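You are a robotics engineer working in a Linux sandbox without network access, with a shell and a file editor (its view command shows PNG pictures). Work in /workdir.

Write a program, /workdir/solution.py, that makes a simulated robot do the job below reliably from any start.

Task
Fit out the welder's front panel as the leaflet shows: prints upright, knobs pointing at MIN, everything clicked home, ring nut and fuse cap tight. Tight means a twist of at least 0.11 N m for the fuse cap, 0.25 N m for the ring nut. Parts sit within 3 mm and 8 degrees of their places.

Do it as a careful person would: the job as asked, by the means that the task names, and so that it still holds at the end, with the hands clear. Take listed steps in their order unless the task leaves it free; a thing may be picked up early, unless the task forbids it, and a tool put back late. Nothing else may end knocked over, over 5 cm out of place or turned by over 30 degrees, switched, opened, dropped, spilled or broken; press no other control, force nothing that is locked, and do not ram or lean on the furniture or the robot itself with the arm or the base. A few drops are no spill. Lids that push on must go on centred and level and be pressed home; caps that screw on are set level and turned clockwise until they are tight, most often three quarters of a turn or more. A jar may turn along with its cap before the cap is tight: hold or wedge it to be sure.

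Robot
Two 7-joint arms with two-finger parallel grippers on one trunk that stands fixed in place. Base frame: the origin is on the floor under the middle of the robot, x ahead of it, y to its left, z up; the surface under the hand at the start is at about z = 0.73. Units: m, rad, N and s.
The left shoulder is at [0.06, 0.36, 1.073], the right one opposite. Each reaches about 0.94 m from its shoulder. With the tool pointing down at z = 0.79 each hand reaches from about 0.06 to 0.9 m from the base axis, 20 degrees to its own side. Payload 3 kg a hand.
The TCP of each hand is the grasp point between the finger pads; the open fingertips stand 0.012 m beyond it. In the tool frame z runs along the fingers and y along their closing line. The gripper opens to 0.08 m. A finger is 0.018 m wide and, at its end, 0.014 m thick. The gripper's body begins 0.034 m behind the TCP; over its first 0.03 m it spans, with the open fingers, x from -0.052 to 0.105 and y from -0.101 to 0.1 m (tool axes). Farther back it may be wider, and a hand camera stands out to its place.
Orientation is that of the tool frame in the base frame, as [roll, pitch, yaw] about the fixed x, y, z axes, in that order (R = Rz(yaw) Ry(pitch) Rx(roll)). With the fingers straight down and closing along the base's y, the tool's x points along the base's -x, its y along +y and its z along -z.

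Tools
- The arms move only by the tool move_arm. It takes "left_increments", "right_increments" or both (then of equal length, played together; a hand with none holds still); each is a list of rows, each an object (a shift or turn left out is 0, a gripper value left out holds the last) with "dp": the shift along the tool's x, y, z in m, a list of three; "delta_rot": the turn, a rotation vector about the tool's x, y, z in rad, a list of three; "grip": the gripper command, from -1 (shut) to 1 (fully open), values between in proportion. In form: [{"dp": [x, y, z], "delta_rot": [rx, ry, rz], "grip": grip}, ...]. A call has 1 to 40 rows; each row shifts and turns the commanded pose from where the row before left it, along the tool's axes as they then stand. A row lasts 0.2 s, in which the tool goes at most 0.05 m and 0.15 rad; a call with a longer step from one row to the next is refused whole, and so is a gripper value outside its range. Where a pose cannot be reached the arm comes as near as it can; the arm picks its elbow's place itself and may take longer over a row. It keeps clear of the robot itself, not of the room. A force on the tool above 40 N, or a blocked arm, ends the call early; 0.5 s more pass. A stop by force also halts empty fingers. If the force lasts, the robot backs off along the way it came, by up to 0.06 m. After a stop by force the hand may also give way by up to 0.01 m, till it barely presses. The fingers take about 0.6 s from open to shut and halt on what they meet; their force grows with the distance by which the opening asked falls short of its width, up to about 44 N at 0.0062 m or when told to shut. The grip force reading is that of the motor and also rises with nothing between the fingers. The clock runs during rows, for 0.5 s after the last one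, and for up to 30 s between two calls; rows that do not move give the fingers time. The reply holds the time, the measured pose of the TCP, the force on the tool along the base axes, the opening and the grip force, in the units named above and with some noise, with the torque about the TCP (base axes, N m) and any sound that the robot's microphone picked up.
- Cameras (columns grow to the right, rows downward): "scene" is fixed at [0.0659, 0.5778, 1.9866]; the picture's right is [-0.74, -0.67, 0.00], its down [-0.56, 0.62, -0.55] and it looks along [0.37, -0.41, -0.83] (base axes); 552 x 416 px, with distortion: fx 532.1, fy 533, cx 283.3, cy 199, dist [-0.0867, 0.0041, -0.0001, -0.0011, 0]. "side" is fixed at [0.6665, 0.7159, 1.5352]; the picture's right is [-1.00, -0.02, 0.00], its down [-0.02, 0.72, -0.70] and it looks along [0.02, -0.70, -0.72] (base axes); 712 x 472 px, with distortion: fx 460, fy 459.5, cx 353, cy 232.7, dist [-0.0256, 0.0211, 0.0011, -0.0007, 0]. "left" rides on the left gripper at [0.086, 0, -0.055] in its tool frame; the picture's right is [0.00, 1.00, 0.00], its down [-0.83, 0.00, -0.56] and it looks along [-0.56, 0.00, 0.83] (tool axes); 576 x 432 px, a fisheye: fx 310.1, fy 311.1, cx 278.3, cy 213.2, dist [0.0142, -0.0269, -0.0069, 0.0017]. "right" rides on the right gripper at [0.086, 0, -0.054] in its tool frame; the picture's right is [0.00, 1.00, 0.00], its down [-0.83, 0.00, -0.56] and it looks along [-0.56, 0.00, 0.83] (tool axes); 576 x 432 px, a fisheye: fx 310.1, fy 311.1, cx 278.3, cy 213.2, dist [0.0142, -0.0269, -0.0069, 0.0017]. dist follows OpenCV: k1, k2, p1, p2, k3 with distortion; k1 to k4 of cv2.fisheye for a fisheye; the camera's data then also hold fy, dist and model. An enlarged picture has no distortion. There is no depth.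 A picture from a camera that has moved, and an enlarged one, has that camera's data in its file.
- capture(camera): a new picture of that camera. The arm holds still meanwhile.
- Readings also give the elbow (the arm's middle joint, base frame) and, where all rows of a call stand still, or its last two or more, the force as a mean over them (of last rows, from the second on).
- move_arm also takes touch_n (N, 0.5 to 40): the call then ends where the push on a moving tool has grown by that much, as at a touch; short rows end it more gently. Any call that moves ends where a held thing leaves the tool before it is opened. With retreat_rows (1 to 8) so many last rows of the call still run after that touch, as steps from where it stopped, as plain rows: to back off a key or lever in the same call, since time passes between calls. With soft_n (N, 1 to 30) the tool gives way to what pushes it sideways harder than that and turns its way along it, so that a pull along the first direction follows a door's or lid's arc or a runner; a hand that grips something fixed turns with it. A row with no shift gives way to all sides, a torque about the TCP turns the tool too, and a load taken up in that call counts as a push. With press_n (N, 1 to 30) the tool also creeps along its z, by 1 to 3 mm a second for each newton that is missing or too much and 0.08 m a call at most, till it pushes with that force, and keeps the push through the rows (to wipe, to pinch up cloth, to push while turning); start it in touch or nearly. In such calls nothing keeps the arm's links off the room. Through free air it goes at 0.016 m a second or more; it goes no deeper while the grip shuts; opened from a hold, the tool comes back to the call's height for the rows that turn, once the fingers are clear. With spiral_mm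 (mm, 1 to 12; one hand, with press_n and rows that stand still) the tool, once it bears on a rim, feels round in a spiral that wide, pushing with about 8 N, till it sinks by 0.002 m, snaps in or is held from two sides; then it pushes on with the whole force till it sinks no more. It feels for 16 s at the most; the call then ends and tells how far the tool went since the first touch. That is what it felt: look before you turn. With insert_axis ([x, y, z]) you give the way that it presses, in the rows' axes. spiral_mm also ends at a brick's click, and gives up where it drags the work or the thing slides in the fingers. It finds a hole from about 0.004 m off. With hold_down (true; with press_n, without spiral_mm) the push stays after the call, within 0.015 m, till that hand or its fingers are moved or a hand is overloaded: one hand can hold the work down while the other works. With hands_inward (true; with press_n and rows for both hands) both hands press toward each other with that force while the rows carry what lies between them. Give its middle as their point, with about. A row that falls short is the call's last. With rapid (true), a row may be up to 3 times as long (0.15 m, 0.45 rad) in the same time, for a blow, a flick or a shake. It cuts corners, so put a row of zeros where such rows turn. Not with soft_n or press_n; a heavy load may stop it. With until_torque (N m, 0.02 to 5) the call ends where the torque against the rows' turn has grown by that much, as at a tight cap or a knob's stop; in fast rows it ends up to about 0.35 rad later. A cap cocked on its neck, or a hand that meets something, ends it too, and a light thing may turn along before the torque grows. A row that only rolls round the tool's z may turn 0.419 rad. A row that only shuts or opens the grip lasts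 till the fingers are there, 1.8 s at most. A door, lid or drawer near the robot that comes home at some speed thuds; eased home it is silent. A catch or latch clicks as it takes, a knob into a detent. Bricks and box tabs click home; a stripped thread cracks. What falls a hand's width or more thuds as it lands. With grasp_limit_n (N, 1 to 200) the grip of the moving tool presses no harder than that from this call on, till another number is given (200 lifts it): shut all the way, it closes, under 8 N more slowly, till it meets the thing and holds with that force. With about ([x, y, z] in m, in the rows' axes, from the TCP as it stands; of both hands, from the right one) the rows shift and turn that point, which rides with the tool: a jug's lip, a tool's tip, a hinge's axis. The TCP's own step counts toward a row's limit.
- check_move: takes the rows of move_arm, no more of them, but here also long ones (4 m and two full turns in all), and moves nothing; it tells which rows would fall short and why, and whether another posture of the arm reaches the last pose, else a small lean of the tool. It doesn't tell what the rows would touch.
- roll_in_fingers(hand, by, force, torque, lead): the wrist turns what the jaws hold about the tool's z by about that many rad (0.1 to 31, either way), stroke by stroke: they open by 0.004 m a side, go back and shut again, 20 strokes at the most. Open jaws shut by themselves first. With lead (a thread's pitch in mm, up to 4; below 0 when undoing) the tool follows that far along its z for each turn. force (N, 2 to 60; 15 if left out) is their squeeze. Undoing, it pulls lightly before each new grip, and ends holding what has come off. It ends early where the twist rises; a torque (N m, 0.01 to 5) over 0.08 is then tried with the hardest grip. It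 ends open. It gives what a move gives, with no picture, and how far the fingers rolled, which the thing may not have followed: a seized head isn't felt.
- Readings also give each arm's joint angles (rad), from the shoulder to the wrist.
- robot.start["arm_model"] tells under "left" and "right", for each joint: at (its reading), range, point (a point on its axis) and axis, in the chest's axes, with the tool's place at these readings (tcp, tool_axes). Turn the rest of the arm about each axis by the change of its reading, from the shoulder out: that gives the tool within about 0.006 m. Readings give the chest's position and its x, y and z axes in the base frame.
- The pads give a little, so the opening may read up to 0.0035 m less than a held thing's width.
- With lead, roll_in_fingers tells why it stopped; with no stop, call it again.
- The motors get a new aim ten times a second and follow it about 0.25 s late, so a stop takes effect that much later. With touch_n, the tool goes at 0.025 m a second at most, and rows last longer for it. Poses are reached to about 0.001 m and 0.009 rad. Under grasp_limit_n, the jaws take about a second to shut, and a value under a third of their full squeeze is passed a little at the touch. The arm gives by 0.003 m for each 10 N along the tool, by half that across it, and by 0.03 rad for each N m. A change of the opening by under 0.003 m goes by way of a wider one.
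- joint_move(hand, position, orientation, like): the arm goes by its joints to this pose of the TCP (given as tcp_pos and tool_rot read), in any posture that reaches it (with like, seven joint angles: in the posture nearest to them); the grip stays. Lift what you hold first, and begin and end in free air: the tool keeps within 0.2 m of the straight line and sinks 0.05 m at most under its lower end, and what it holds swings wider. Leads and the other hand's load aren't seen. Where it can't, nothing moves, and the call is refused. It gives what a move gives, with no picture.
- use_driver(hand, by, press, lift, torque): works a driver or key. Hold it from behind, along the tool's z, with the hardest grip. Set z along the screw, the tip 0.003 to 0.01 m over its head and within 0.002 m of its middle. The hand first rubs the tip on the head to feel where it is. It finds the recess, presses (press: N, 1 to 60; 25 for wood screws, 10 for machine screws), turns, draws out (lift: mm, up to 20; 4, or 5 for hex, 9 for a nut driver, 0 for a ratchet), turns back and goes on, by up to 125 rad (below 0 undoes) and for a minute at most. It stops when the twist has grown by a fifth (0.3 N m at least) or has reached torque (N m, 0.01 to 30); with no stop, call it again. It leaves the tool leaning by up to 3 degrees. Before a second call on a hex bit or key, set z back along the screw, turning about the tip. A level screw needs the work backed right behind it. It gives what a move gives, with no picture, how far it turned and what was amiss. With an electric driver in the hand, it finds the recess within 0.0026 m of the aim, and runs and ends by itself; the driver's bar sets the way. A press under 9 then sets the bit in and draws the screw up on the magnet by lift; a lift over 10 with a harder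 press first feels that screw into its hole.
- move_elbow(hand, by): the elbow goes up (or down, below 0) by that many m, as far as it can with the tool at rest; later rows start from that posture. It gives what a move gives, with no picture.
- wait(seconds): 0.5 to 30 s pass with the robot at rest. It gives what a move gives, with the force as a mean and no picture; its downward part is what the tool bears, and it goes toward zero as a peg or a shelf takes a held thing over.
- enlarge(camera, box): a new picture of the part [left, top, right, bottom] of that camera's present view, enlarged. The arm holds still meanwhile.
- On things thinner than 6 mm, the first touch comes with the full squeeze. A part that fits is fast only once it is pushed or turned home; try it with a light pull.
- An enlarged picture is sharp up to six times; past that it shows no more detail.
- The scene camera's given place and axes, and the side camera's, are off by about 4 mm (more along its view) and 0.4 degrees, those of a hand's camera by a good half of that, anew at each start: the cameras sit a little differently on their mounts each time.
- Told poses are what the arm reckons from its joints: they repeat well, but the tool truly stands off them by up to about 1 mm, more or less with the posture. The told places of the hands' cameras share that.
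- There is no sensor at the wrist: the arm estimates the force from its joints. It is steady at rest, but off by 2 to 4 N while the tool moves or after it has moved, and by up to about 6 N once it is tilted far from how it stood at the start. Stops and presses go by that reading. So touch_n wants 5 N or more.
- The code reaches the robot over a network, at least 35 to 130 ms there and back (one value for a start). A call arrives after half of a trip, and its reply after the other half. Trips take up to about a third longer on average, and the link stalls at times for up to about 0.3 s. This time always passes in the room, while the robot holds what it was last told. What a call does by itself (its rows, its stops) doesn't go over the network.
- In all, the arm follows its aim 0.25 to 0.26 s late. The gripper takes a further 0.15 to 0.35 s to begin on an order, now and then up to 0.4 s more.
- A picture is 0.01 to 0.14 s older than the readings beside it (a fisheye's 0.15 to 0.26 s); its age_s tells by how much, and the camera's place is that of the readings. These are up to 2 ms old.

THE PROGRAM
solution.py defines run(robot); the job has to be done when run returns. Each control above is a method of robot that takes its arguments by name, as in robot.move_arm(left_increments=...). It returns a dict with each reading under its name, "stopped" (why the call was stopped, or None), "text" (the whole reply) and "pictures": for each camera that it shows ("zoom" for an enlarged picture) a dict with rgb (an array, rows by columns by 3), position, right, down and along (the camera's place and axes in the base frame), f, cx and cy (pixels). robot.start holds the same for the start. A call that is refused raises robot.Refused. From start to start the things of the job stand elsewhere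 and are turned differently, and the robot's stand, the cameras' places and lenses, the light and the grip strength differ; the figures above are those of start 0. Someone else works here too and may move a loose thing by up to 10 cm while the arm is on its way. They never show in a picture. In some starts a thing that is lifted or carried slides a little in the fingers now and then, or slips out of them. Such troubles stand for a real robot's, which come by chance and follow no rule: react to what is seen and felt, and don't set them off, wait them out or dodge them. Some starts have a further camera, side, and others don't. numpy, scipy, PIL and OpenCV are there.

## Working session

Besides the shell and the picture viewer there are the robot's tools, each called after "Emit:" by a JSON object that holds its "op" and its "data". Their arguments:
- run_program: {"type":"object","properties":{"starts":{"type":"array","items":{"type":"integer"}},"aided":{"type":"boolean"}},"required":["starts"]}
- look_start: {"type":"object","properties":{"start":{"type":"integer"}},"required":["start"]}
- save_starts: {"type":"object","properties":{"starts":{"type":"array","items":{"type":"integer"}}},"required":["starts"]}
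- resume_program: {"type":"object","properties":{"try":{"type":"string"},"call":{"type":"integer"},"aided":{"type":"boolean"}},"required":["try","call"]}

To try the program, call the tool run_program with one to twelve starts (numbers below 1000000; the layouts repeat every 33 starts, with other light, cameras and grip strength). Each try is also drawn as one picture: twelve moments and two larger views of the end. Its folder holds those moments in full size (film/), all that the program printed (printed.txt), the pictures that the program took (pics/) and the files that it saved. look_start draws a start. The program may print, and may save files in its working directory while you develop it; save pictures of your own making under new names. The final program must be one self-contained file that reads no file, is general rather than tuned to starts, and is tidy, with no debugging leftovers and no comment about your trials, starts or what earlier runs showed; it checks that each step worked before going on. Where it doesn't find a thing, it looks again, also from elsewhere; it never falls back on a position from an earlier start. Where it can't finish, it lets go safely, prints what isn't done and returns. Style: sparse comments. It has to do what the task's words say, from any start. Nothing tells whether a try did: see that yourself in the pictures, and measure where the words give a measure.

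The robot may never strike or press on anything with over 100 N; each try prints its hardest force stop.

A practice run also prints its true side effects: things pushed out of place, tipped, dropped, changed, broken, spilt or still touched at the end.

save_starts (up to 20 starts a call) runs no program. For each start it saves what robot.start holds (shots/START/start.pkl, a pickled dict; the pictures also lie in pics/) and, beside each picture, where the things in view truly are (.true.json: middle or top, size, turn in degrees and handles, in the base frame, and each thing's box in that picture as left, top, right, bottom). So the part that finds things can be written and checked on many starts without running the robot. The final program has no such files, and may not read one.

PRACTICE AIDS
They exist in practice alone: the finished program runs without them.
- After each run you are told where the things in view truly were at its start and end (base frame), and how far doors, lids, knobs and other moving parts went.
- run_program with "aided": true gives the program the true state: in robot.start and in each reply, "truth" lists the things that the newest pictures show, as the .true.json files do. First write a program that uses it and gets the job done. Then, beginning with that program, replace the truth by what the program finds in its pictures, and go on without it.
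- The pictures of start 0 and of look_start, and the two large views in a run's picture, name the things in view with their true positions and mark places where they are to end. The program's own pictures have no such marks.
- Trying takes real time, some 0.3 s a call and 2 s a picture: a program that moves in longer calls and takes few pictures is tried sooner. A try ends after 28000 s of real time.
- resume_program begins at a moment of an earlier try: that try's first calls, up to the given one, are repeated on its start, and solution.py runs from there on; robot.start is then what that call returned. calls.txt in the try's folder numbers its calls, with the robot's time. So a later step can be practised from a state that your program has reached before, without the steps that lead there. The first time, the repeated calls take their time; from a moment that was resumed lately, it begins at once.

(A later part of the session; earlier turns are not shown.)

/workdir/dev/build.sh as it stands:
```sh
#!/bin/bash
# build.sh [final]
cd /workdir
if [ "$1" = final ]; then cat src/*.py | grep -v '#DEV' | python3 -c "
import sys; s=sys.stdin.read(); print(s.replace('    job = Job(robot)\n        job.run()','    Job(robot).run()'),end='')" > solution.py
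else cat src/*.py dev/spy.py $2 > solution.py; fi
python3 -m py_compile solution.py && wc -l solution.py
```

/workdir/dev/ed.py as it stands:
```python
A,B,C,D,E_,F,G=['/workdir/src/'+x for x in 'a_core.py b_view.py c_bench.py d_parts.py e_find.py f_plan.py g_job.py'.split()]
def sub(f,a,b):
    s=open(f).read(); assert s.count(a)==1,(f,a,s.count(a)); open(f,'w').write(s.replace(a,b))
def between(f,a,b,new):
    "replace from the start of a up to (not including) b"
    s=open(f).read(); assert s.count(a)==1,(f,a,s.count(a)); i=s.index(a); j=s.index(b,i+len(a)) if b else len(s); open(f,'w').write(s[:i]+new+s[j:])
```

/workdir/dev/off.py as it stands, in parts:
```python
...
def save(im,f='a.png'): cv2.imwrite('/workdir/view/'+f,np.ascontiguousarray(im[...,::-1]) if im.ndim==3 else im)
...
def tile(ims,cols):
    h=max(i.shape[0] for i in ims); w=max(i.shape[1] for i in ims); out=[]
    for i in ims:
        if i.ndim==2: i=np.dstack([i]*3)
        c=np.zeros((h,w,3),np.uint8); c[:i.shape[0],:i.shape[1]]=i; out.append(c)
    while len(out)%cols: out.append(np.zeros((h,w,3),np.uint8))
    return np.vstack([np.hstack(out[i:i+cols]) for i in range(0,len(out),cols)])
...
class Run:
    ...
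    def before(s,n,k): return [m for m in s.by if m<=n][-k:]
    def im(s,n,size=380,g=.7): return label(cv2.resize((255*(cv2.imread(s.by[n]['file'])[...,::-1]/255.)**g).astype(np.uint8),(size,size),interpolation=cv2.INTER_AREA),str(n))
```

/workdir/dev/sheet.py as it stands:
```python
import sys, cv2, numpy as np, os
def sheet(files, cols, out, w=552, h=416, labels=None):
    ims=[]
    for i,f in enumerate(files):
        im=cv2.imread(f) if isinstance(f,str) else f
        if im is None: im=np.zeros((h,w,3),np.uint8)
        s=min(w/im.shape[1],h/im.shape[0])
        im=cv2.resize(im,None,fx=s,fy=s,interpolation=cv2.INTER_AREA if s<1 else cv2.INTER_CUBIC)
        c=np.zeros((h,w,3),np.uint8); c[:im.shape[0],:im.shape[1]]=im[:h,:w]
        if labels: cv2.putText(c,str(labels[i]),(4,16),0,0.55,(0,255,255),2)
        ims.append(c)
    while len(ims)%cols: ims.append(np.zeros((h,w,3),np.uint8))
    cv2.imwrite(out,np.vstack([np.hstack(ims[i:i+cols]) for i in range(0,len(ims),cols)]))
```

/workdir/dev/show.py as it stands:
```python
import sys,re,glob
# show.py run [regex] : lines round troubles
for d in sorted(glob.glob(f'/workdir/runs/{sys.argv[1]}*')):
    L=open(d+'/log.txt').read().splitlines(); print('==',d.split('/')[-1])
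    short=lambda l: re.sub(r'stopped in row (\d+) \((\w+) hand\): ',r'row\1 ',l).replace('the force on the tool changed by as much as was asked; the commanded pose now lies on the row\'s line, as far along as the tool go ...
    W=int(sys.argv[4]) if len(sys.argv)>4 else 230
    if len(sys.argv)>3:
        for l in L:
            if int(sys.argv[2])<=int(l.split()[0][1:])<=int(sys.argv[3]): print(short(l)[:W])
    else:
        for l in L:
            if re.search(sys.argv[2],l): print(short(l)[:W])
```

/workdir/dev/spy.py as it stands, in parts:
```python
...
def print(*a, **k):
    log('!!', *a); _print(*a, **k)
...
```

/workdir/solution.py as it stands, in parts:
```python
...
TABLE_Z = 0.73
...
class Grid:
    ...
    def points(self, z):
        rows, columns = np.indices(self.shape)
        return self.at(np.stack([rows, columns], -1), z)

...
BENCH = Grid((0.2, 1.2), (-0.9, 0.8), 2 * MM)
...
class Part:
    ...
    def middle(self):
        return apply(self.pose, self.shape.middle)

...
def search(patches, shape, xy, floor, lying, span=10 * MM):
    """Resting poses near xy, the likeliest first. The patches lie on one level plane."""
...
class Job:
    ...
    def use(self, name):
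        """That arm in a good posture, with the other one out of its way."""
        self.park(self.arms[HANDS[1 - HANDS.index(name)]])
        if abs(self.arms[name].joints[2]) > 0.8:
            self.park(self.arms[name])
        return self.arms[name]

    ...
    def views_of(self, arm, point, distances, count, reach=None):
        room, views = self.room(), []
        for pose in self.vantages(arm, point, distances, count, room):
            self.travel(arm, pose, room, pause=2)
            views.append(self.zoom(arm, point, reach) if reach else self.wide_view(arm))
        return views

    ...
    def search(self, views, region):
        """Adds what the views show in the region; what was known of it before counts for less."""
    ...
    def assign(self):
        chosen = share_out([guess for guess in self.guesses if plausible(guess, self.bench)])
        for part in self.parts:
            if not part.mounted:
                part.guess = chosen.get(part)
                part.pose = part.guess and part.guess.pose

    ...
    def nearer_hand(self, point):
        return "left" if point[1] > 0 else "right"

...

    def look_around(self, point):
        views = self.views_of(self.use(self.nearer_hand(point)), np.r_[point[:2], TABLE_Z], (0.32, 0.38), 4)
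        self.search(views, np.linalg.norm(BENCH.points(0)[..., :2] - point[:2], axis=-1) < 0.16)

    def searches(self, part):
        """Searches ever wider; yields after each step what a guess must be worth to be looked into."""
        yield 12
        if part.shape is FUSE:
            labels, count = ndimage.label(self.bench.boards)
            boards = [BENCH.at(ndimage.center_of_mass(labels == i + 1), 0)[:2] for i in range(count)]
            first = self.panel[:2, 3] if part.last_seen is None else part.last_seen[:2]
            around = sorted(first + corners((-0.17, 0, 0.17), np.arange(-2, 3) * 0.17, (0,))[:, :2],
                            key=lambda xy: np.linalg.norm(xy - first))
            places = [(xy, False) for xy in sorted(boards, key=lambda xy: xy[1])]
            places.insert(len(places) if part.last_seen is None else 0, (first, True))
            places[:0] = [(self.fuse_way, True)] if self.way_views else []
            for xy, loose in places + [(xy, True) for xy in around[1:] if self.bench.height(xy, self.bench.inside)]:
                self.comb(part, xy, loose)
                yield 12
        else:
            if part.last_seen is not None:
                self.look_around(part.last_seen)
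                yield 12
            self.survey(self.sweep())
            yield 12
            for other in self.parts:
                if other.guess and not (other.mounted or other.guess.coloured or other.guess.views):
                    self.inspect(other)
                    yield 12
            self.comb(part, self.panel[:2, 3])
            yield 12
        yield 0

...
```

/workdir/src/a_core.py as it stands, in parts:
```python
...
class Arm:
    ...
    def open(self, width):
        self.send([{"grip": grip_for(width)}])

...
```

Emit:
{"op": "run_program", "data": {"starts": [326,330,341,347,350], "aided": true}}

```text
start 326: the program ran to its end; ended at 1021 s after 389 calls; force stops 0; side effects: none; picture: runs/034_start326/film.png
truly, at the start (base frame, m): insulating bush middle [0.685, -0.503, 0.741], turned -71.0 degrees; torch connector middle [0.48, -0.17, 0.748], turned -93.0 degrees; panel fuse middle [0.571, -0.329, 0.75], turned -86.0 degrees; volt meter middle [0.472, 0.055, 0.742], turned 50.0 degrees; amp meter middle [0.677, 0.408, 0.742], turned -33.0 degrees; gas rocker middle [0.799, 0.181, 0.745], turned 18.0 degrees; power rocker middle [0.465, 0.312, 0.745], turned 22.0 degrees; voltage knob middle [0.578, 0.152, 0.763], turned 0.0 degrees; speed knob middle [0.585, 0.385, 0.739], turned -177.0 degrees; ready lens middle [0.507, -0.318, 0.745], turned -176.0 degrees; overheat lens middle [0.795, -0.238, 0.745], turned -94.0 degrees; minus terminal middle [0.77, 0.404, 0.745], turned -135.0 degrees; plus terminal middle [0.781, 0.122, 0.745], turned 31.0 degrees; ring nut middle [0.692, -0.314, 0.765], turned 152.0 degrees; fuse cap middle [0.563, -0.4, 0.765], turned -176.0 degrees; torch parts board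 middle [0.65, -0.354, 0.742], turned -86.0 degrees
truly, at the end (base frame, m): insulating bush middle [0.685, -0.503, 0.741], turned -71.0 degrees; torch connector middle [0.48, -0.17, 0.748], turned -93.0 degrees; volt meter middle [0.472, 0.055, 0.742], turned 50.0 degrees; amp meter middle [0.677, 0.408, 0.742], turned -33.0 degrees; gas rocker middle [0.799, 0.181, 0.745], turned 18.0 degrees; power rocker middle [0.465, 0.312, 0.745], turned 22.0 degrees; voltage knob middle [0.578, 0.152, 0.763], turned 0.0 degrees; speed knob middle [0.585, 0.385, 0.739], turned -177.0 degrees; ready lens middle [0.507, -0.318, 0.745], turned -176.0 degrees; overheat lens middle [0.795, -0.238, 0.745], turned -94.0 degrees; minus terminal middle [0.77, 0.404, 0.745], turned -135.0 degrees; plus terminal middle [0.781, 0.122, 0.745], turned 31.0 degrees; ring nut middle [0.692, -0.314, 0.765], turned 152.0 degrees; fuse cap middle [0.604, -0.174, 0.784], turned -86.0 degrees
the fuse slipped out of the fingers
the fuse slipped out of the fingers
the fuse cap slipped out of the fingers
the fuse cap has moved
there is no way to take the fuse cap
the fuse cap ended askew
not done: volt meter, amp meter, gas rocker, power rocker, ready lens, overheat lens, insulating bush, torch connector, ring nut, plus terminal, minus terminal, voltage knob, speed knob
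elbow -0.496 wall -0.632 j4 2.73 calls 389 clock 1021 real 1321

start 330: the program ran to its end; ended at 873 s after 310 calls; force stops 0; side effects: none; picture: runs/034_start330/film.png
truly, at the start (base frame, m): insulating bush middle [0.579, -0.497, 0.741], turned 100.0 degrees; torch connector middle [0.521, -0.253, 0.748], turned 121.0 degrees; panel fuse middle [0.625, -0.324, 0.75], turned -85.0 degrees; volt meter middle [0.516, 0.024, 0.742], turned 73.0 degrees; amp meter middle [0.789, 0.029, 0.747], turned -177.0 degrees; gas rocker middle [0.498, 0.334, 0.745], turned -20.0 degrees; power rocker middle [0.851, 0.372, 0.745], turned 32.0 degrees; voltage knob middle [0.594, 0.161, 0.763], turned -1.0 degrees; speed knob middle [0.596, 0.318, 0.763], turned -91.0 degrees; ready lens middle [0.554, -0.351, 0.745], turned -150.0 degrees; overheat lens middle [0.462, -0.425, 0.745], turned -9.0 degrees; minus terminal middle [0.874, 0.205, 0.745], turned 99.0 degrees; plus terminal middle [0.492, 0.174, 0.745], turned 43.0 degrees; ring nut middle [0.766, -0.343, 0.765], turned -85.0 degrees; fuse cap middle [0.642, -0.408, 0.765], turned -69.0 degrees; control parts board middle [0.667, 0.238, 0.742], turned -91.0 degrees
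truly, at the end (base frame, m): insulating bush middle [0.579, -0.497, 0.741], turned 100.0 degrees; torch connector middle [0.521, -0.253, 0.748], turned 121.0 degrees; volt meter middle [0.516, 0.024, 0.742], turned 73.0 degrees; amp meter middle [0.789, 0.029, 0.747], turned -177.0 degrees; gas rocker middle [0.498, 0.334, 0.745], turned -20.0 degrees; power rocker middle [0.851, 0.372, 0.745], turned 32.0 degrees; voltage knob middle [0.594, 0.161, 0.763], turned -1.0 degrees; speed knob middle [0.596, 0.318, 0.763], turned -91.0 degrees; ready lens middle [0.554, -0.351, 0.745], turned -150.0 degrees; overheat lens middle [0.462, -0.425, 0.745], turned -9.0 degrees; minus terminal middle [0.874, 0.205, 0.745], turned 99.0 degrees; plus terminal middle [0.492, 0.174, 0.745], turned 43.0 degrees; ring nut middle [0.766, -0.343, 0.765], turned -85.0 degrees; fuse cap middle [0.604, -0.174, 0.784], turned -91.0 degrees
the fuse slipped out of the fingers
the fuse slipped out of the fingers
the fuse cap slipped out of the fingers
the fuse cap ended askew
the fuse cap has moved
not done: volt meter, amp meter, gas rocker, power rocker, ready lens, overheat lens, insulating bush, torch connector, ring nut, plus terminal, minus terminal, voltage knob, speed knob
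elbow -0.455 wall -0.630 j4 2.79 calls 310 clock 873 real 1138

start 341: the program ran to its end; ended at 855 s after 357 calls; force stops 0; side effects: none; picture: runs/034_start341/film.png
truly, at the start (base frame, m): insulating bush middle [0.472, -0.265, 0.741], turned 129.0 degrees; torch connector middle [0.48, -0.17, 0.748], turned 94.0 degrees; panel fuse middle [0.574, -0.24, 0.75], turned -90.0 degrees; volt meter middle [0.845, 0.367, 0.742], turned -70.0 degrees; amp meter middle [0.39, 0.225, 0.742], turned 178.0 degrees; gas rocker middle [0.444, 0.125, 0.745], turned 151.0 degrees; power rocker middle [0.626, 0.206, 0.745], turned -171.0 degrees; voltage knob middle [0.567, 0.201, 0.743], turned -57.0 degrees; speed knob middle [0.565, 0.423, 0.763], turned -93.0 degrees; ready lens middle [0.506, -0.022, 0.745], turned 60.0 degrees; overheat lens middle [0.72, -0.405, 0.745], turned -166.0 degrees; minus terminal middle [0.465, 0.258, 0.745], turned 165.0 degrees; plus terminal middle [0.607, 0.511, 0.745], turned -139.0 degrees; ring nut middle [0.711, -0.257, 0.765], turned 31.0 degrees; fuse cap middle [0.574, -0.347, 0.765], turned -90.0 degrees; control parts board middle [0.633, 0.34, 0.742], turned -93.0 degrees
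truly, at the end (base frame, m): insulating bush middle [0.472, -0.265, 0.741], turned 129.0 degrees; torch connector middle [0.48, -0.17, 0.748], turned 94.0 degrees; volt meter middle [0.845, 0.367, 0.742], turned -70.0 degrees; amp meter middle [0.39, 0.225, 0.742], turned 178.0 degrees; gas rocker middle [0.444, 0.125, 0.745], turned 151.0 degrees; power rocker middle [0.626, 0.206, 0.745], turned -171.0 degrees; voltage knob middle [0.567, 0.201, 0.743], turned -57.0 degrees; speed knob middle [0.565, 0.423, 0.763], turned -93.0 degrees; ready lens middle [0.506, -0.022, 0.745], turned 60.0 degrees; overheat lens middle [0.72, -0.405, 0.745], turned -166.0 degrees; minus terminal middle [0.465, 0.258, 0.745], turned 165.0 degrees; plus terminal middle [0.607, 0.511, 0.745], turned -139.0 degrees; ring nut middle [0.711, -0.257, 0.765], turned 31.0 degrees; fuse cap middle [0.604, -0.074, 0.784], turned -91.0 degrees
the fuse slipped out of the fingers
the fuse slipped out of the fingers
the fuse cap slipped out of the fingers
the fuse cap ended askew
not done: volt meter, amp meter, gas rocker, power rocker, ready lens, overheat lens, insulating bush, torch connector, ring nut, plus terminal, minus terminal, voltage knob, speed knob
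elbow -0.393 wall -0.530 j4 2.68 calls 357 clock 855 real 1091

start 347: the program ran to its end; ended at 892 s after 334 calls; force stops 0; side effects: none; picture: runs/034_start347/film.png
truly, at the start (base frame, m): insulating bush middle [0.421, -0.207, 0.741], turned -103.0 degrees; torch connector middle [0.806, -0.289, 0.748], turned -153.0 degrees; panel fuse middle [0.574, -0.29, 0.75], turned -90.0 degrees; volt meter middle [0.551, 0.457, 0.742], turned -14.0 degrees; amp meter middle [0.639, 0.445, 0.742], turned 4.0 degrees; gas rocker middle [0.762, 0.389, 0.745], turned 166.0 degrees; power rocker middle [0.855, 0.287, 0.745], turned 67.0 degrees; voltage knob middle [0.519, 0.199, 0.763], turned -3.0 degrees; speed knob middle [0.528, 0.284, 0.763], turned -94.0 degrees; ready lens middle [0.801, -0.204, 0.745], turned -38.0 degrees; overheat lens middle [0.794, -0.165, 0.738], turned -57.0 degrees; minus terminal middle [0.778, 0.196, 0.745], turned 86.0 degrees; plus terminal middle [0.498, 0.048, 0.745], turned 62.0 degrees; ring nut middle [0.7, -0.327, 0.765], turned 158.0 degrees; fuse cap middle [0.574, -0.397, 0.765], turned -90.0 degrees; control parts board middle [0.594, 0.274, 0.742], turned -93.0 degrees
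truly, at the end (base frame, m): insulating bush middle [0.421, -0.207, 0.741], turned -103.0 degrees; torch connector middle [0.806, -0.289, 0.748], turned -153.0 degrees; volt meter middle [0.551, 0.457, 0.742], turned -14.0 degrees; amp meter middle [0.639, 0.445, 0.742], turned 4.0 degrees; gas rocker middle [0.762, 0.389, 0.745], turned 166.0 degrees; power rocker middle [0.855, 0.287, 0.745], turned 67.0 degrees; voltage knob middle [0.519, 0.199, 0.763], turned -3.0 degrees; speed knob middle [0.528, 0.284, 0.763], turned -94.0 degrees; ready lens middle [0.801, -0.204, 0.745], turned -38.0 degrees; overheat lens middle [0.794, -0.165, 0.738], turned -57.0 degrees; minus terminal middle [0.778, 0.196, 0.745], turned 86.0 degrees; plus terminal middle [0.498, 0.048, 0.745], turned 62.0 degrees; ring nut middle [0.703, -0.334, 0.765], turned 158.0 degrees; fuse cap middle [0.604, -0.124, 0.784], turned -91.0 degrees
the fuse slipped out of the fingers
the fuse slipped out of the fingers
the fuse cap slipped out of the fingers
the fuse cap has moved
the fuse cap ended askew
not done: volt meter, amp meter, gas rocker, power rocker, ready lens, overheat lens, insulating bush, torch connector, ring nut, plus terminal, minus terminal, voltage knob, speed knob
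elbow -0.434 wall -0.580 j4 2.72 calls 334 clock 892 real 1192

start 350: the program ran to its end; ended at 771 s after 283 calls; force stops 0; side effects: none; picture: runs/034_start350/film.png
truly, at the start (base frame, m): insulating bush middle [0.647, -0.57, 0.741], turned -158.0 degrees; torch connector middle [0.486, -0.21, 0.748], turned -101.0 degrees; panel fuse middle [0.624, -0.389, 0.75], turned -90.0 degrees; volt meter middle [0.531, 0.175, 0.742], turned 112.0 degrees; amp meter middle [0.44, 0.252, 0.742], turned 88.0 degrees; gas rocker middle [0.722, 0.342, 0.745], turned -41.0 degrees; power rocker middle [0.864, 0.181, 0.745], turned 82.0 degrees; voltage knob middle [0.628, 0.102, 0.763], turned 0.0 degrees; speed knob middle [0.606, 0.332, 0.739], turned 93.0 degrees; ready lens middle [0.827, -0.403, 0.745], turned -47.0 degrees; overheat lens middle [0.45, -0.503, 0.745], turned -168.0 degrees; minus terminal middle [0.892, 0.267, 0.745], turned -157.0 degrees; plus terminal middle [0.509, -0.026, 0.745], turned 177.0 degrees; ring nut middle [0.762, -0.42, 0.765], turned -90.0 degrees; fuse cap middle [0.624, -0.496, 0.765], turned -90.0 degrees; control parts board middle [0.7, 0.18, 0.742], turned -90.0 degrees
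truly, at the end (base frame, m): insulating bush middle [0.647, -0.57, 0.741], turned -158.0 degrees; torch connector middle [0.486, -0.21, 0.748], turned -101.0 degrees; volt meter middle [0.531, 0.175, 0.742], turned 112.0 degrees; amp meter middle [0.44, 0.252, 0.742], turned 88.0 degrees; gas rocker middle [0.722, 0.342, 0.745], turned -41.0 degrees; power rocker middle [0.864, 0.181, 0.745], turned 82.0 degrees; voltage knob middle [0.628, 0.102, 0.763], turned 0.0 degrees; speed knob middle [0.606, 0.332, 0.739], turned 93.0 degrees; ready lens middle [0.827, -0.403, 0.745], turned -47.0 degrees; overheat lens middle [0.45, -0.503, 0.745], turned -168.0 degrees; minus terminal middle [0.892, 0.267, 0.745], turned -157.0 degrees; plus terminal middle [0.509, -0.026, 0.745], turned 177.0 degrees; ring nut middle [0.762, -0.419, 0.765], turned -90.0 degrees; fuse cap middle [0.654, -0.224, 0.784], turned -85.0 degrees
the fuse slipped out of the fingers
the fuse slipped out of the fingers
the fuse cap slipped out of the fingers
the fuse cap ended askew
not done: volt meter, amp meter, gas rocker, power rocker, ready lens, overheat lens, insulating bush, torch connector, ring nut, plus terminal, minus terminal, voltage knob, speed knob
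elbow -0.461 wall -0.680 j4 2.71 calls 283 clock 771 real 1006
```

```bash
cd /workdir; for s in 347 330; do python3 dev/show.py 034_start$s 'DROP|plan|!!|move_arm|blocked|grip|inspect' | cut -c1-190 | grep -v '^#[0-9]\{2\} '; done;  python3 dev/show.py 034_start326 'DROP|plan|!!|move_arm|blocked|grip|inspect|last look' | cut -c1-190 | awk '/DROP fuse cap/{p=1} p'
```

```text
== 034_start347
#105 grip 5.5 of 5.5 [-0.5, 1.2, 1.8]
#110 DROP fuse [0.5947 -0.1797 0.8648]
#110 !! the fuse slipped out of the fingers
#118 plan fuse right final 0.1 pitch 0 at [0.0 0.0 35.5] w 6 open 18 rel 18 goal [0.6039 -0.1241 0.7576] tilt 0
#126 grip 5.5 of 5.5 [-0.7, 0, 0.6]
#131 DROP fuse [0.5982 -0.1529 0.8664]
#131 !! the fuse slipped out of the fingers
#139 plan fuse right stage 49.6 pitch 89 at [3.2 10.0 20.3] w 27 open 31 rel 42 goal [0.4069 -0.0292 0.733] tilt 89
#144 grip 5.2 of 26.5 [-1.3, 3.1, 0.8]
#155 inspect fuse right 3 [fuse:126/126/w11620 e-0.0,0.1 T89/90, fuse:126/126/w11517 e-0.2,-0.7 T90/90, fuse:124/124/w10140 e-0.0,-0.1 T91/90]
#158 plan fuse left final 2.6 pitch 40 at [12.2 0.0 30.4] w 6 open 18 rel 18 goal [0.6055 -0.1248 0.7638] tilt 0
#166 grip 5.2 of 6.0 [-0.4, 1.5, 4.2]
#180   . move_arm None row6 touch [[0.605, -0.126, 0.805]]
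#196 inspect fuse cap right 3 [fuse cap:86/86/w1888 e0.0,0.3 y1.5, fuse cap:80/80/w723 e-0.3,-0.0 T178/0, overheat lens:63/-41/w1 FAR@0.577,-0.404 T153/80]
#197 plan fuse cap right final 0.2 pitch 0 at [0.0 0.0 22.0] w 22 open 34 rel 34 goal [0.6039 -0.1241 0.7751] tilt 0
#205 grip 22.0 of 22.2 [-0.6, 1.6, 2.2]
#210 DROP fuse cap [0.5931 -0.2356 0.8652]
#210 !! the fuse cap slipped out of the fingers
#230 inspect fuse cap right 3 [fuse cap:87/87/w2340 e0.5,-0.7 y0.0, speed knob:67/33/w47 FAR@0.589,-0.288 T93/0, voltage knob:66/33/w46 FAR@0.589,-0.288 T93/0]
#231 plan fuse cap right final 0.2 pitch 0 at [0.0 0.0 22.0] w 22 open 34 rel 34 goal [0.6039 -0.1241 0.7751] tilt 0
#233 !! the fuse cap has moved
#241 inspect fuse cap right 3 []
#264 inspect fuse cap right 3 [fuse cap:82/82/w1959 e0.6,0.3 y0.1, speed knob:61/33/w37 FAR@0.597,-0.354 T93/0, voltage knob:61/33/w37 FAR@0.597,-0.354 T92/0]
#265 plan fuse cap right final 0.2 pitch 0 at [0.0 0.0 22.0] w 22 open 34 rel 34 goal [0.6039 -0.1241 0.7751] tilt 0
#271 grip 22.0 of 22.2 [0.2, -0.1, 2.5]
#297   . move_arm None row6 touch [[0.42, -0.023, 0.753]]
#300 !! the fuse cap ended askew
#306 inspect fuse cap right 3 [fuse cap:101/101/w3368 e-0.3,0.2 y-0.5, fuse cap:94/94/w1397 e-0.4,-0.2 T179/0, fuse cap:94/94/w1388 e-0.4,-0.2 T179/0]
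#309 plan fuse cap left final 0.3 pitch 0 at [0.0 0.0 22.0] w 22 open 34 rel 34 goal [0.6055 -0.1248 0.7748] tilt 0
#317 grip 22.3 of 22.4 [1.2, -0.1, 0.2]
#334 !! not done: volt meter, amp meter, gas rocker, power rocker, ready lens, overheat lens, insulating bush, torch connector, ring nut, plus terminal, minus terminal, voltage knob, speed k
== 034_start330
#100 grip 5.5 of 5.5 [-0.2, -0.5, 0.3]
#105 DROP fuse [0.6043 -0.1733 0.8402]
#105 !! the fuse slipped out of the fingers
#113 inspect fuse left 3 []
#125 plan fuse left final 4.1 pitch 50 at [12.6 0.0 27.8] w 6 open 18 rel 18 goal [0.6046 -0.1739 0.7661] tilt 0
#132 grip 5.1 of 6.0 [1.6, 0.3, -0.2]
#137 DROP fuse [0.5781 -0.1681 0.865]
#137 !! the fuse slipped out of the fingers
#147 plan fuse right final 5.2 pitch 40 at [12.2 0.0 30.4] w 6 open 18 rel 10 goal [0.604 -0.1742 0.7645] tilt 0
#154 grip 5.3 of 6.0 [-0.3, -1.3, 0.5]
#167   . move_arm None row5 touch [[0.605, -0.175, 0.805]]
#177 inspect fuse cap right 3 [fuse cap:87/87/w2393 e-0.2,-0.7 y1.6]
#178 plan fuse cap right final 0.2 pitch 0 at [0.0 0.0 22.0] w 22 open 34 rel 34 goal [0.604 -0.1742 0.7754] tilt 0
#187 grip 22.1 of 22.3 [0.4, -0.8, 1.2]
#192 DROP fuse cap [0.633 -0.3493 0.8648]
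#192 !! the fuse cap slipped out of the fingers
#209 inspect fuse cap right 3 [fuse cap:87/87/w2378 e-0.2,-0.8 y0.5, voltage knob:67/33/w45 FAR@0.642,-0.408 T92/0, speed knob:67/33/w45 FAR@0.642,-0.408 T92/0]
#210 plan fuse cap right final 0.2 pitch 0 at [0.0 0.0 22.0] w 22 open 34 rel 34 goal [0.604 -0.1742 0.7754] tilt 0
#218 grip 21.9 of 22.3 [0.8, -0.2, 1.1]
#244   . move_arm None row6 touch [[0.409, -0.006, 0.753]]
#247 !! the fuse cap ended askew
#253 inspect fuse cap right 3 [fuse cap:102/102/w3478 e0.3,-0.3 y-0.5, fuse cap:95/95/w1508 e-0.2,-0.4 T178/0, fuse cap:95/95/w1505 e-0.1,-0.4 T178/0]
#256 plan fuse cap left final 0.2 pitch 0 at [0.0 0.0 22.0] w 22 open 34 rel 34 goal [0.6046 -0.1739 0.7749] tilt 0
#258 !! the fuse cap has moved
#264 inspect fuse cap left 3 []
#282 inspect fuse cap left 3 [fuse cap:101/101/w3361 e1.1,-0.2 y0.4, fuse cap:96/96/w1698 e0.6,-0.2 T179/0, fuse cap:96/96/w1697 e0.6,-0.2 T179/0]
#283 plan fuse cap left final 0.2 pitch 0 at [0.0 0.0 22.0] w 22 open 34 rel 34 goal [0.6046 -0.1739 0.7749] tilt 0
#291 grip 22.1 of 22.3 [0.3, -0.5, 1.2]
#310 !! not done: volt meter, amp meter, gas rocker, power rocker, ready lens, overheat lens, insulating bush, torch connector, ring nut, plus terminal, minus terminal, voltage knob, speed k
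#207 DROP fuse cap [0.584 -0.2877 0.8652]
#207 !! the fuse cap slipped out of the fingers
#225 inspect fuse cap right 3 [fuse cap:85/85/w2195 e0.3,-1.4 y1.1, voltage knob:65/33/w33 FAR@0.575,-0.336 T88/0, speed knob:65/33/w33 FAR@0.575,-0.336 T88/180]
#226 plan fuse cap right final 0.2 pitch 0 at [0.0 0.0 22.0] w 22 open 34 rel 34 goal [0.6045 -0.1747 0.7755] tilt 0
#228 last look -94/-94/w0 FAR@0.574,-0.335 y-13.9 bare 0.96 there 0.00 alone [-69.6 15.2 0.0]
#228 !! the fuse cap has moved
#235 inspect fuse cap right 3 []
#293 inspect fuse cap left 3 [fuse cap:46/46/w148 FAR@0.649,0.282 T123/0, fuse cap:41/41/w57 FAR@0.648,0.283 T76/0, speed knob:40/33/w53 FAR@0.649,0.282 T138/180]
#293 !! there is no way to take the fuse cap
#299 inspect fuse cap left 3 []
#313 inspect fuse cap right 3 [fuse cap:54/54/w557 e1.4,-1.0 y3.3, speed knob:39/33/w6 FAR@0.626,-0.343 T84/180, speed knob:39/33/w6 FAR@0.625,-0.343 T85/180]
#314 plan fuse cap right final 0.2 pitch 0 at [0.0 0.0 22.0] w 22 open 34 rel 34 goal [0.6045 -0.1747 0.7755] tilt 0
#316 last look 54/54/w185 e1.4,-1.0 y3.3 bare 0.02 there 0.74 alone [0.1649 1.013 0]
#322 grip 22.0 of 22.2 [-0.1, 0.5, 1.1]
#351   . move_arm None row6 touch [[0.412, -0.044, 0.752]]
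#354 !! the fuse cap ended askew
#362 inspect fuse cap left 3 [fuse cap:105/105/w3832 e0.7,0.5 y1.2, fuse cap:95/95/w1151 e0.4,0.5 T179/0, fuse cap:95/95/w1146 e0.4,0.4 T179/0]
#363 plan fuse cap left final 0.2 pitch 0 at [0.0 0.0 22.0] w 22 open 34 rel 34 goal [0.6044 -0.1729 0.7751] tilt 0
#365 last look 105/105/w1410 e0.7,0.5 y1.2 bare 0.00 there 1.08 alone [0.0971 -0.5031 0]
#370 grip 22.0 of 22.2 [-0.4, 0.5, 0.8]
#389 !! not done: volt meter, amp meter, gas rocker, power rocker, ready lens, overheat lens, insulating bush, torch connector, ring nut, plus terminal, minus terminal, voltage knob, speed k
```

```bash
cd /workdir; export OMP_NUM_THREADS=1; rm -f view/a.png; python3 dev/show.py 034_start326 235 314 420 | grep -v joint_move | sed -E 's/(vom|amm|gar|por|rel|ovl|inb|toc|plt|mit):[^:]*( [a-z]{3}:)/\2/g' | cut -c1-420; cat > /tmp/t2.py <<'E'
exec(open('/workdir/dev/off.py').read())
R=Run('034_start326'); print([n for n in R.by if 235<n<315])
save(tile([R.im(j,360) for j in R.before(313,3)+[n for n in R.by if 235<n<250][:2]],5))
print(R.by[313]['truth'].get('fuse cap'))
E
python3 /tmp/t2.py
```

```text
== 034_start326
#235 inspect fuse cap right 3 []
#245 search  amm:75/97/w1219 e0.5,0.8 y-0.3  por:79/97/w1056 e1.1,0.5 y-1.9  ovl:60/94/w222 e2.8,-1.5  toc:52/58/w354 e-0.4,0.1 y10.2 rin:59/59/w754 e0.1,-1.5 fuc:19/19/w10 e1.4,-0.7 y6.2  mit:57/96/w508 e0.6,0.2 vok:68/93/w429 e0.7,-0.2,z-2.9 y-3.2 spk:93/33/w230 e1.3,0.3,z1.2 T174/180
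#285 search  amm:76/98/w1249 e0.5,0.8 y-0.6  por:79/98/w1062 e1.2,0.5 y-1.5  ovl:55/89/w171 e1.9,-1.3  toc:85/97/w1177 e-0.4,-0.3 y6.0 rin:80/80/w1595 e0.0,-2.0 fuc:53/53/w124 FAR@0.651,0.275 y51.9  mit:57/96/w529 e0.3,0.9 vok:72/92/w465 e-0.1,0.6,z-2.9 y4.2 spk:94/33/w240 e1.3,0.4 T174/
#293 inspect fuse cap left 3 [fuse cap:46/46/w148 FAR@0.649,0.282 T123/0, fuse cap:41/41/w57 FAR@0.648,0.283 T76/0, speed knob:40/33/w53 FAR@0.649,0.282 T138/180]
#293 !! there is no way to take the fuse cap
#299 inspect fuse cap left 3 []
#313 inspect fuse cap right 3 [fuse cap:54/54/w557 e1.4,-1.0 y3.3, speed knob:39/33/w6 FAR@0.626,-0.343 T84/180, speed knob:39/33/w6 FAR@0.625,-0.343 T85/180]
#314 plan fuse cap right final 0.2 pitch 0 at [0.0 0.0 22.0] w 22 open 34 rel 34 goal [0.6045 -0.1747 0.7755] tilt 0
[238, 240, 243, 245, 249, 251, 253, 255, 257, 259, 261, 263, 265, 269, 271, 273, 275, 277, 279, 281, 283, 285, 289, 291, 293, 295, 297, 299, 303, 305, 313]
{'name': 'fuse cap', 'centre': [0.623, -0.341, 0.765], 'size': [0.023, 0.023, 0.023], 'yaw': -142.0, 'tilt': 0, 'foot_top_z': [0.754, 0.777]}
```

View /workdir/view/a.png

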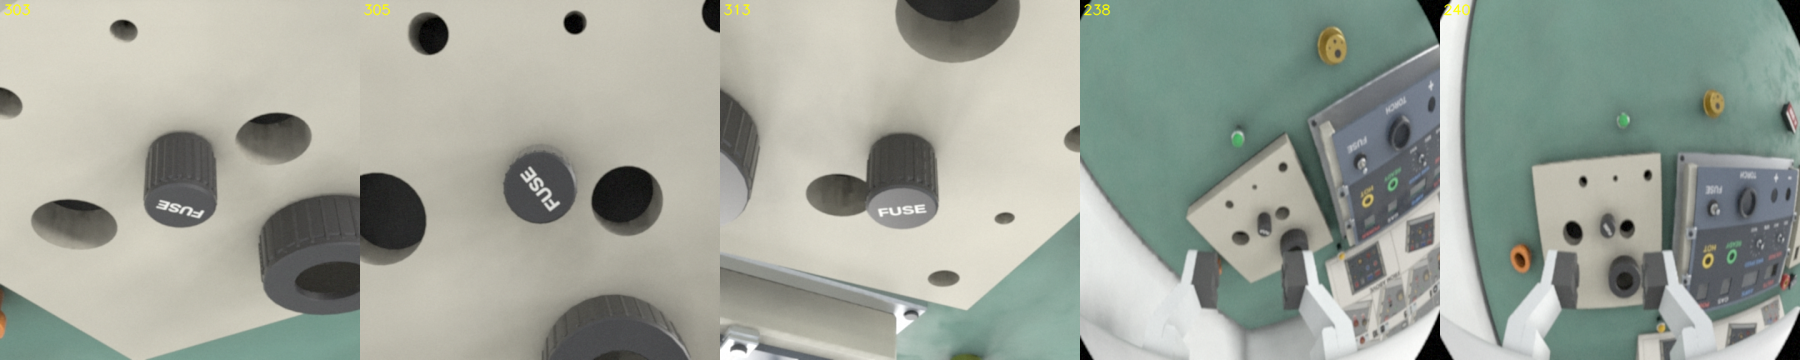

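```bash
cd /workdir; python3 - <<'E'
exec(open('/workdir/dev/ed.py').read())
between(G,'    def look_around(self, point):','    def searches','''    def look_around(self, part):
        """Searches round the place where the part was last seen, which it is not likely to be far from."""
        xy = part.last_seen[:2]
        views = self.views_of(self.use(self.nearer_hand(xy)), np.r_[xy, TABLE_Z], (0.32, 0.38), 4)
        self.search(views, np.linalg.norm(BENCH.points(0)[..., :2] - xy, axis=-1) < 0.16)
        for guess in self.guesses:
            if guess.part is part and np.linalg.norm(guess.middle[:2] - xy) < 0.13:
                guess.credit *= 3
        self.assign()

''')
sub(G,'self.look_around(part.last_seen)','self.look_around(part)')
E
dev/build.sh final; awk 'length>120' solution.py | head; grep -n 'DEV\|log(\|DEBUG' solution.py | grep -v 'np.log\|math.log'; python3 -m pyflakes solution.py 2>&1 | head; rm -rf /tmp/src_bak9; cp -r src /tmp/src_bak9; cp solution.py /tmp/final_v2.py
```

```text
2436 solution.py
python3.13: No module named pyflakes
```

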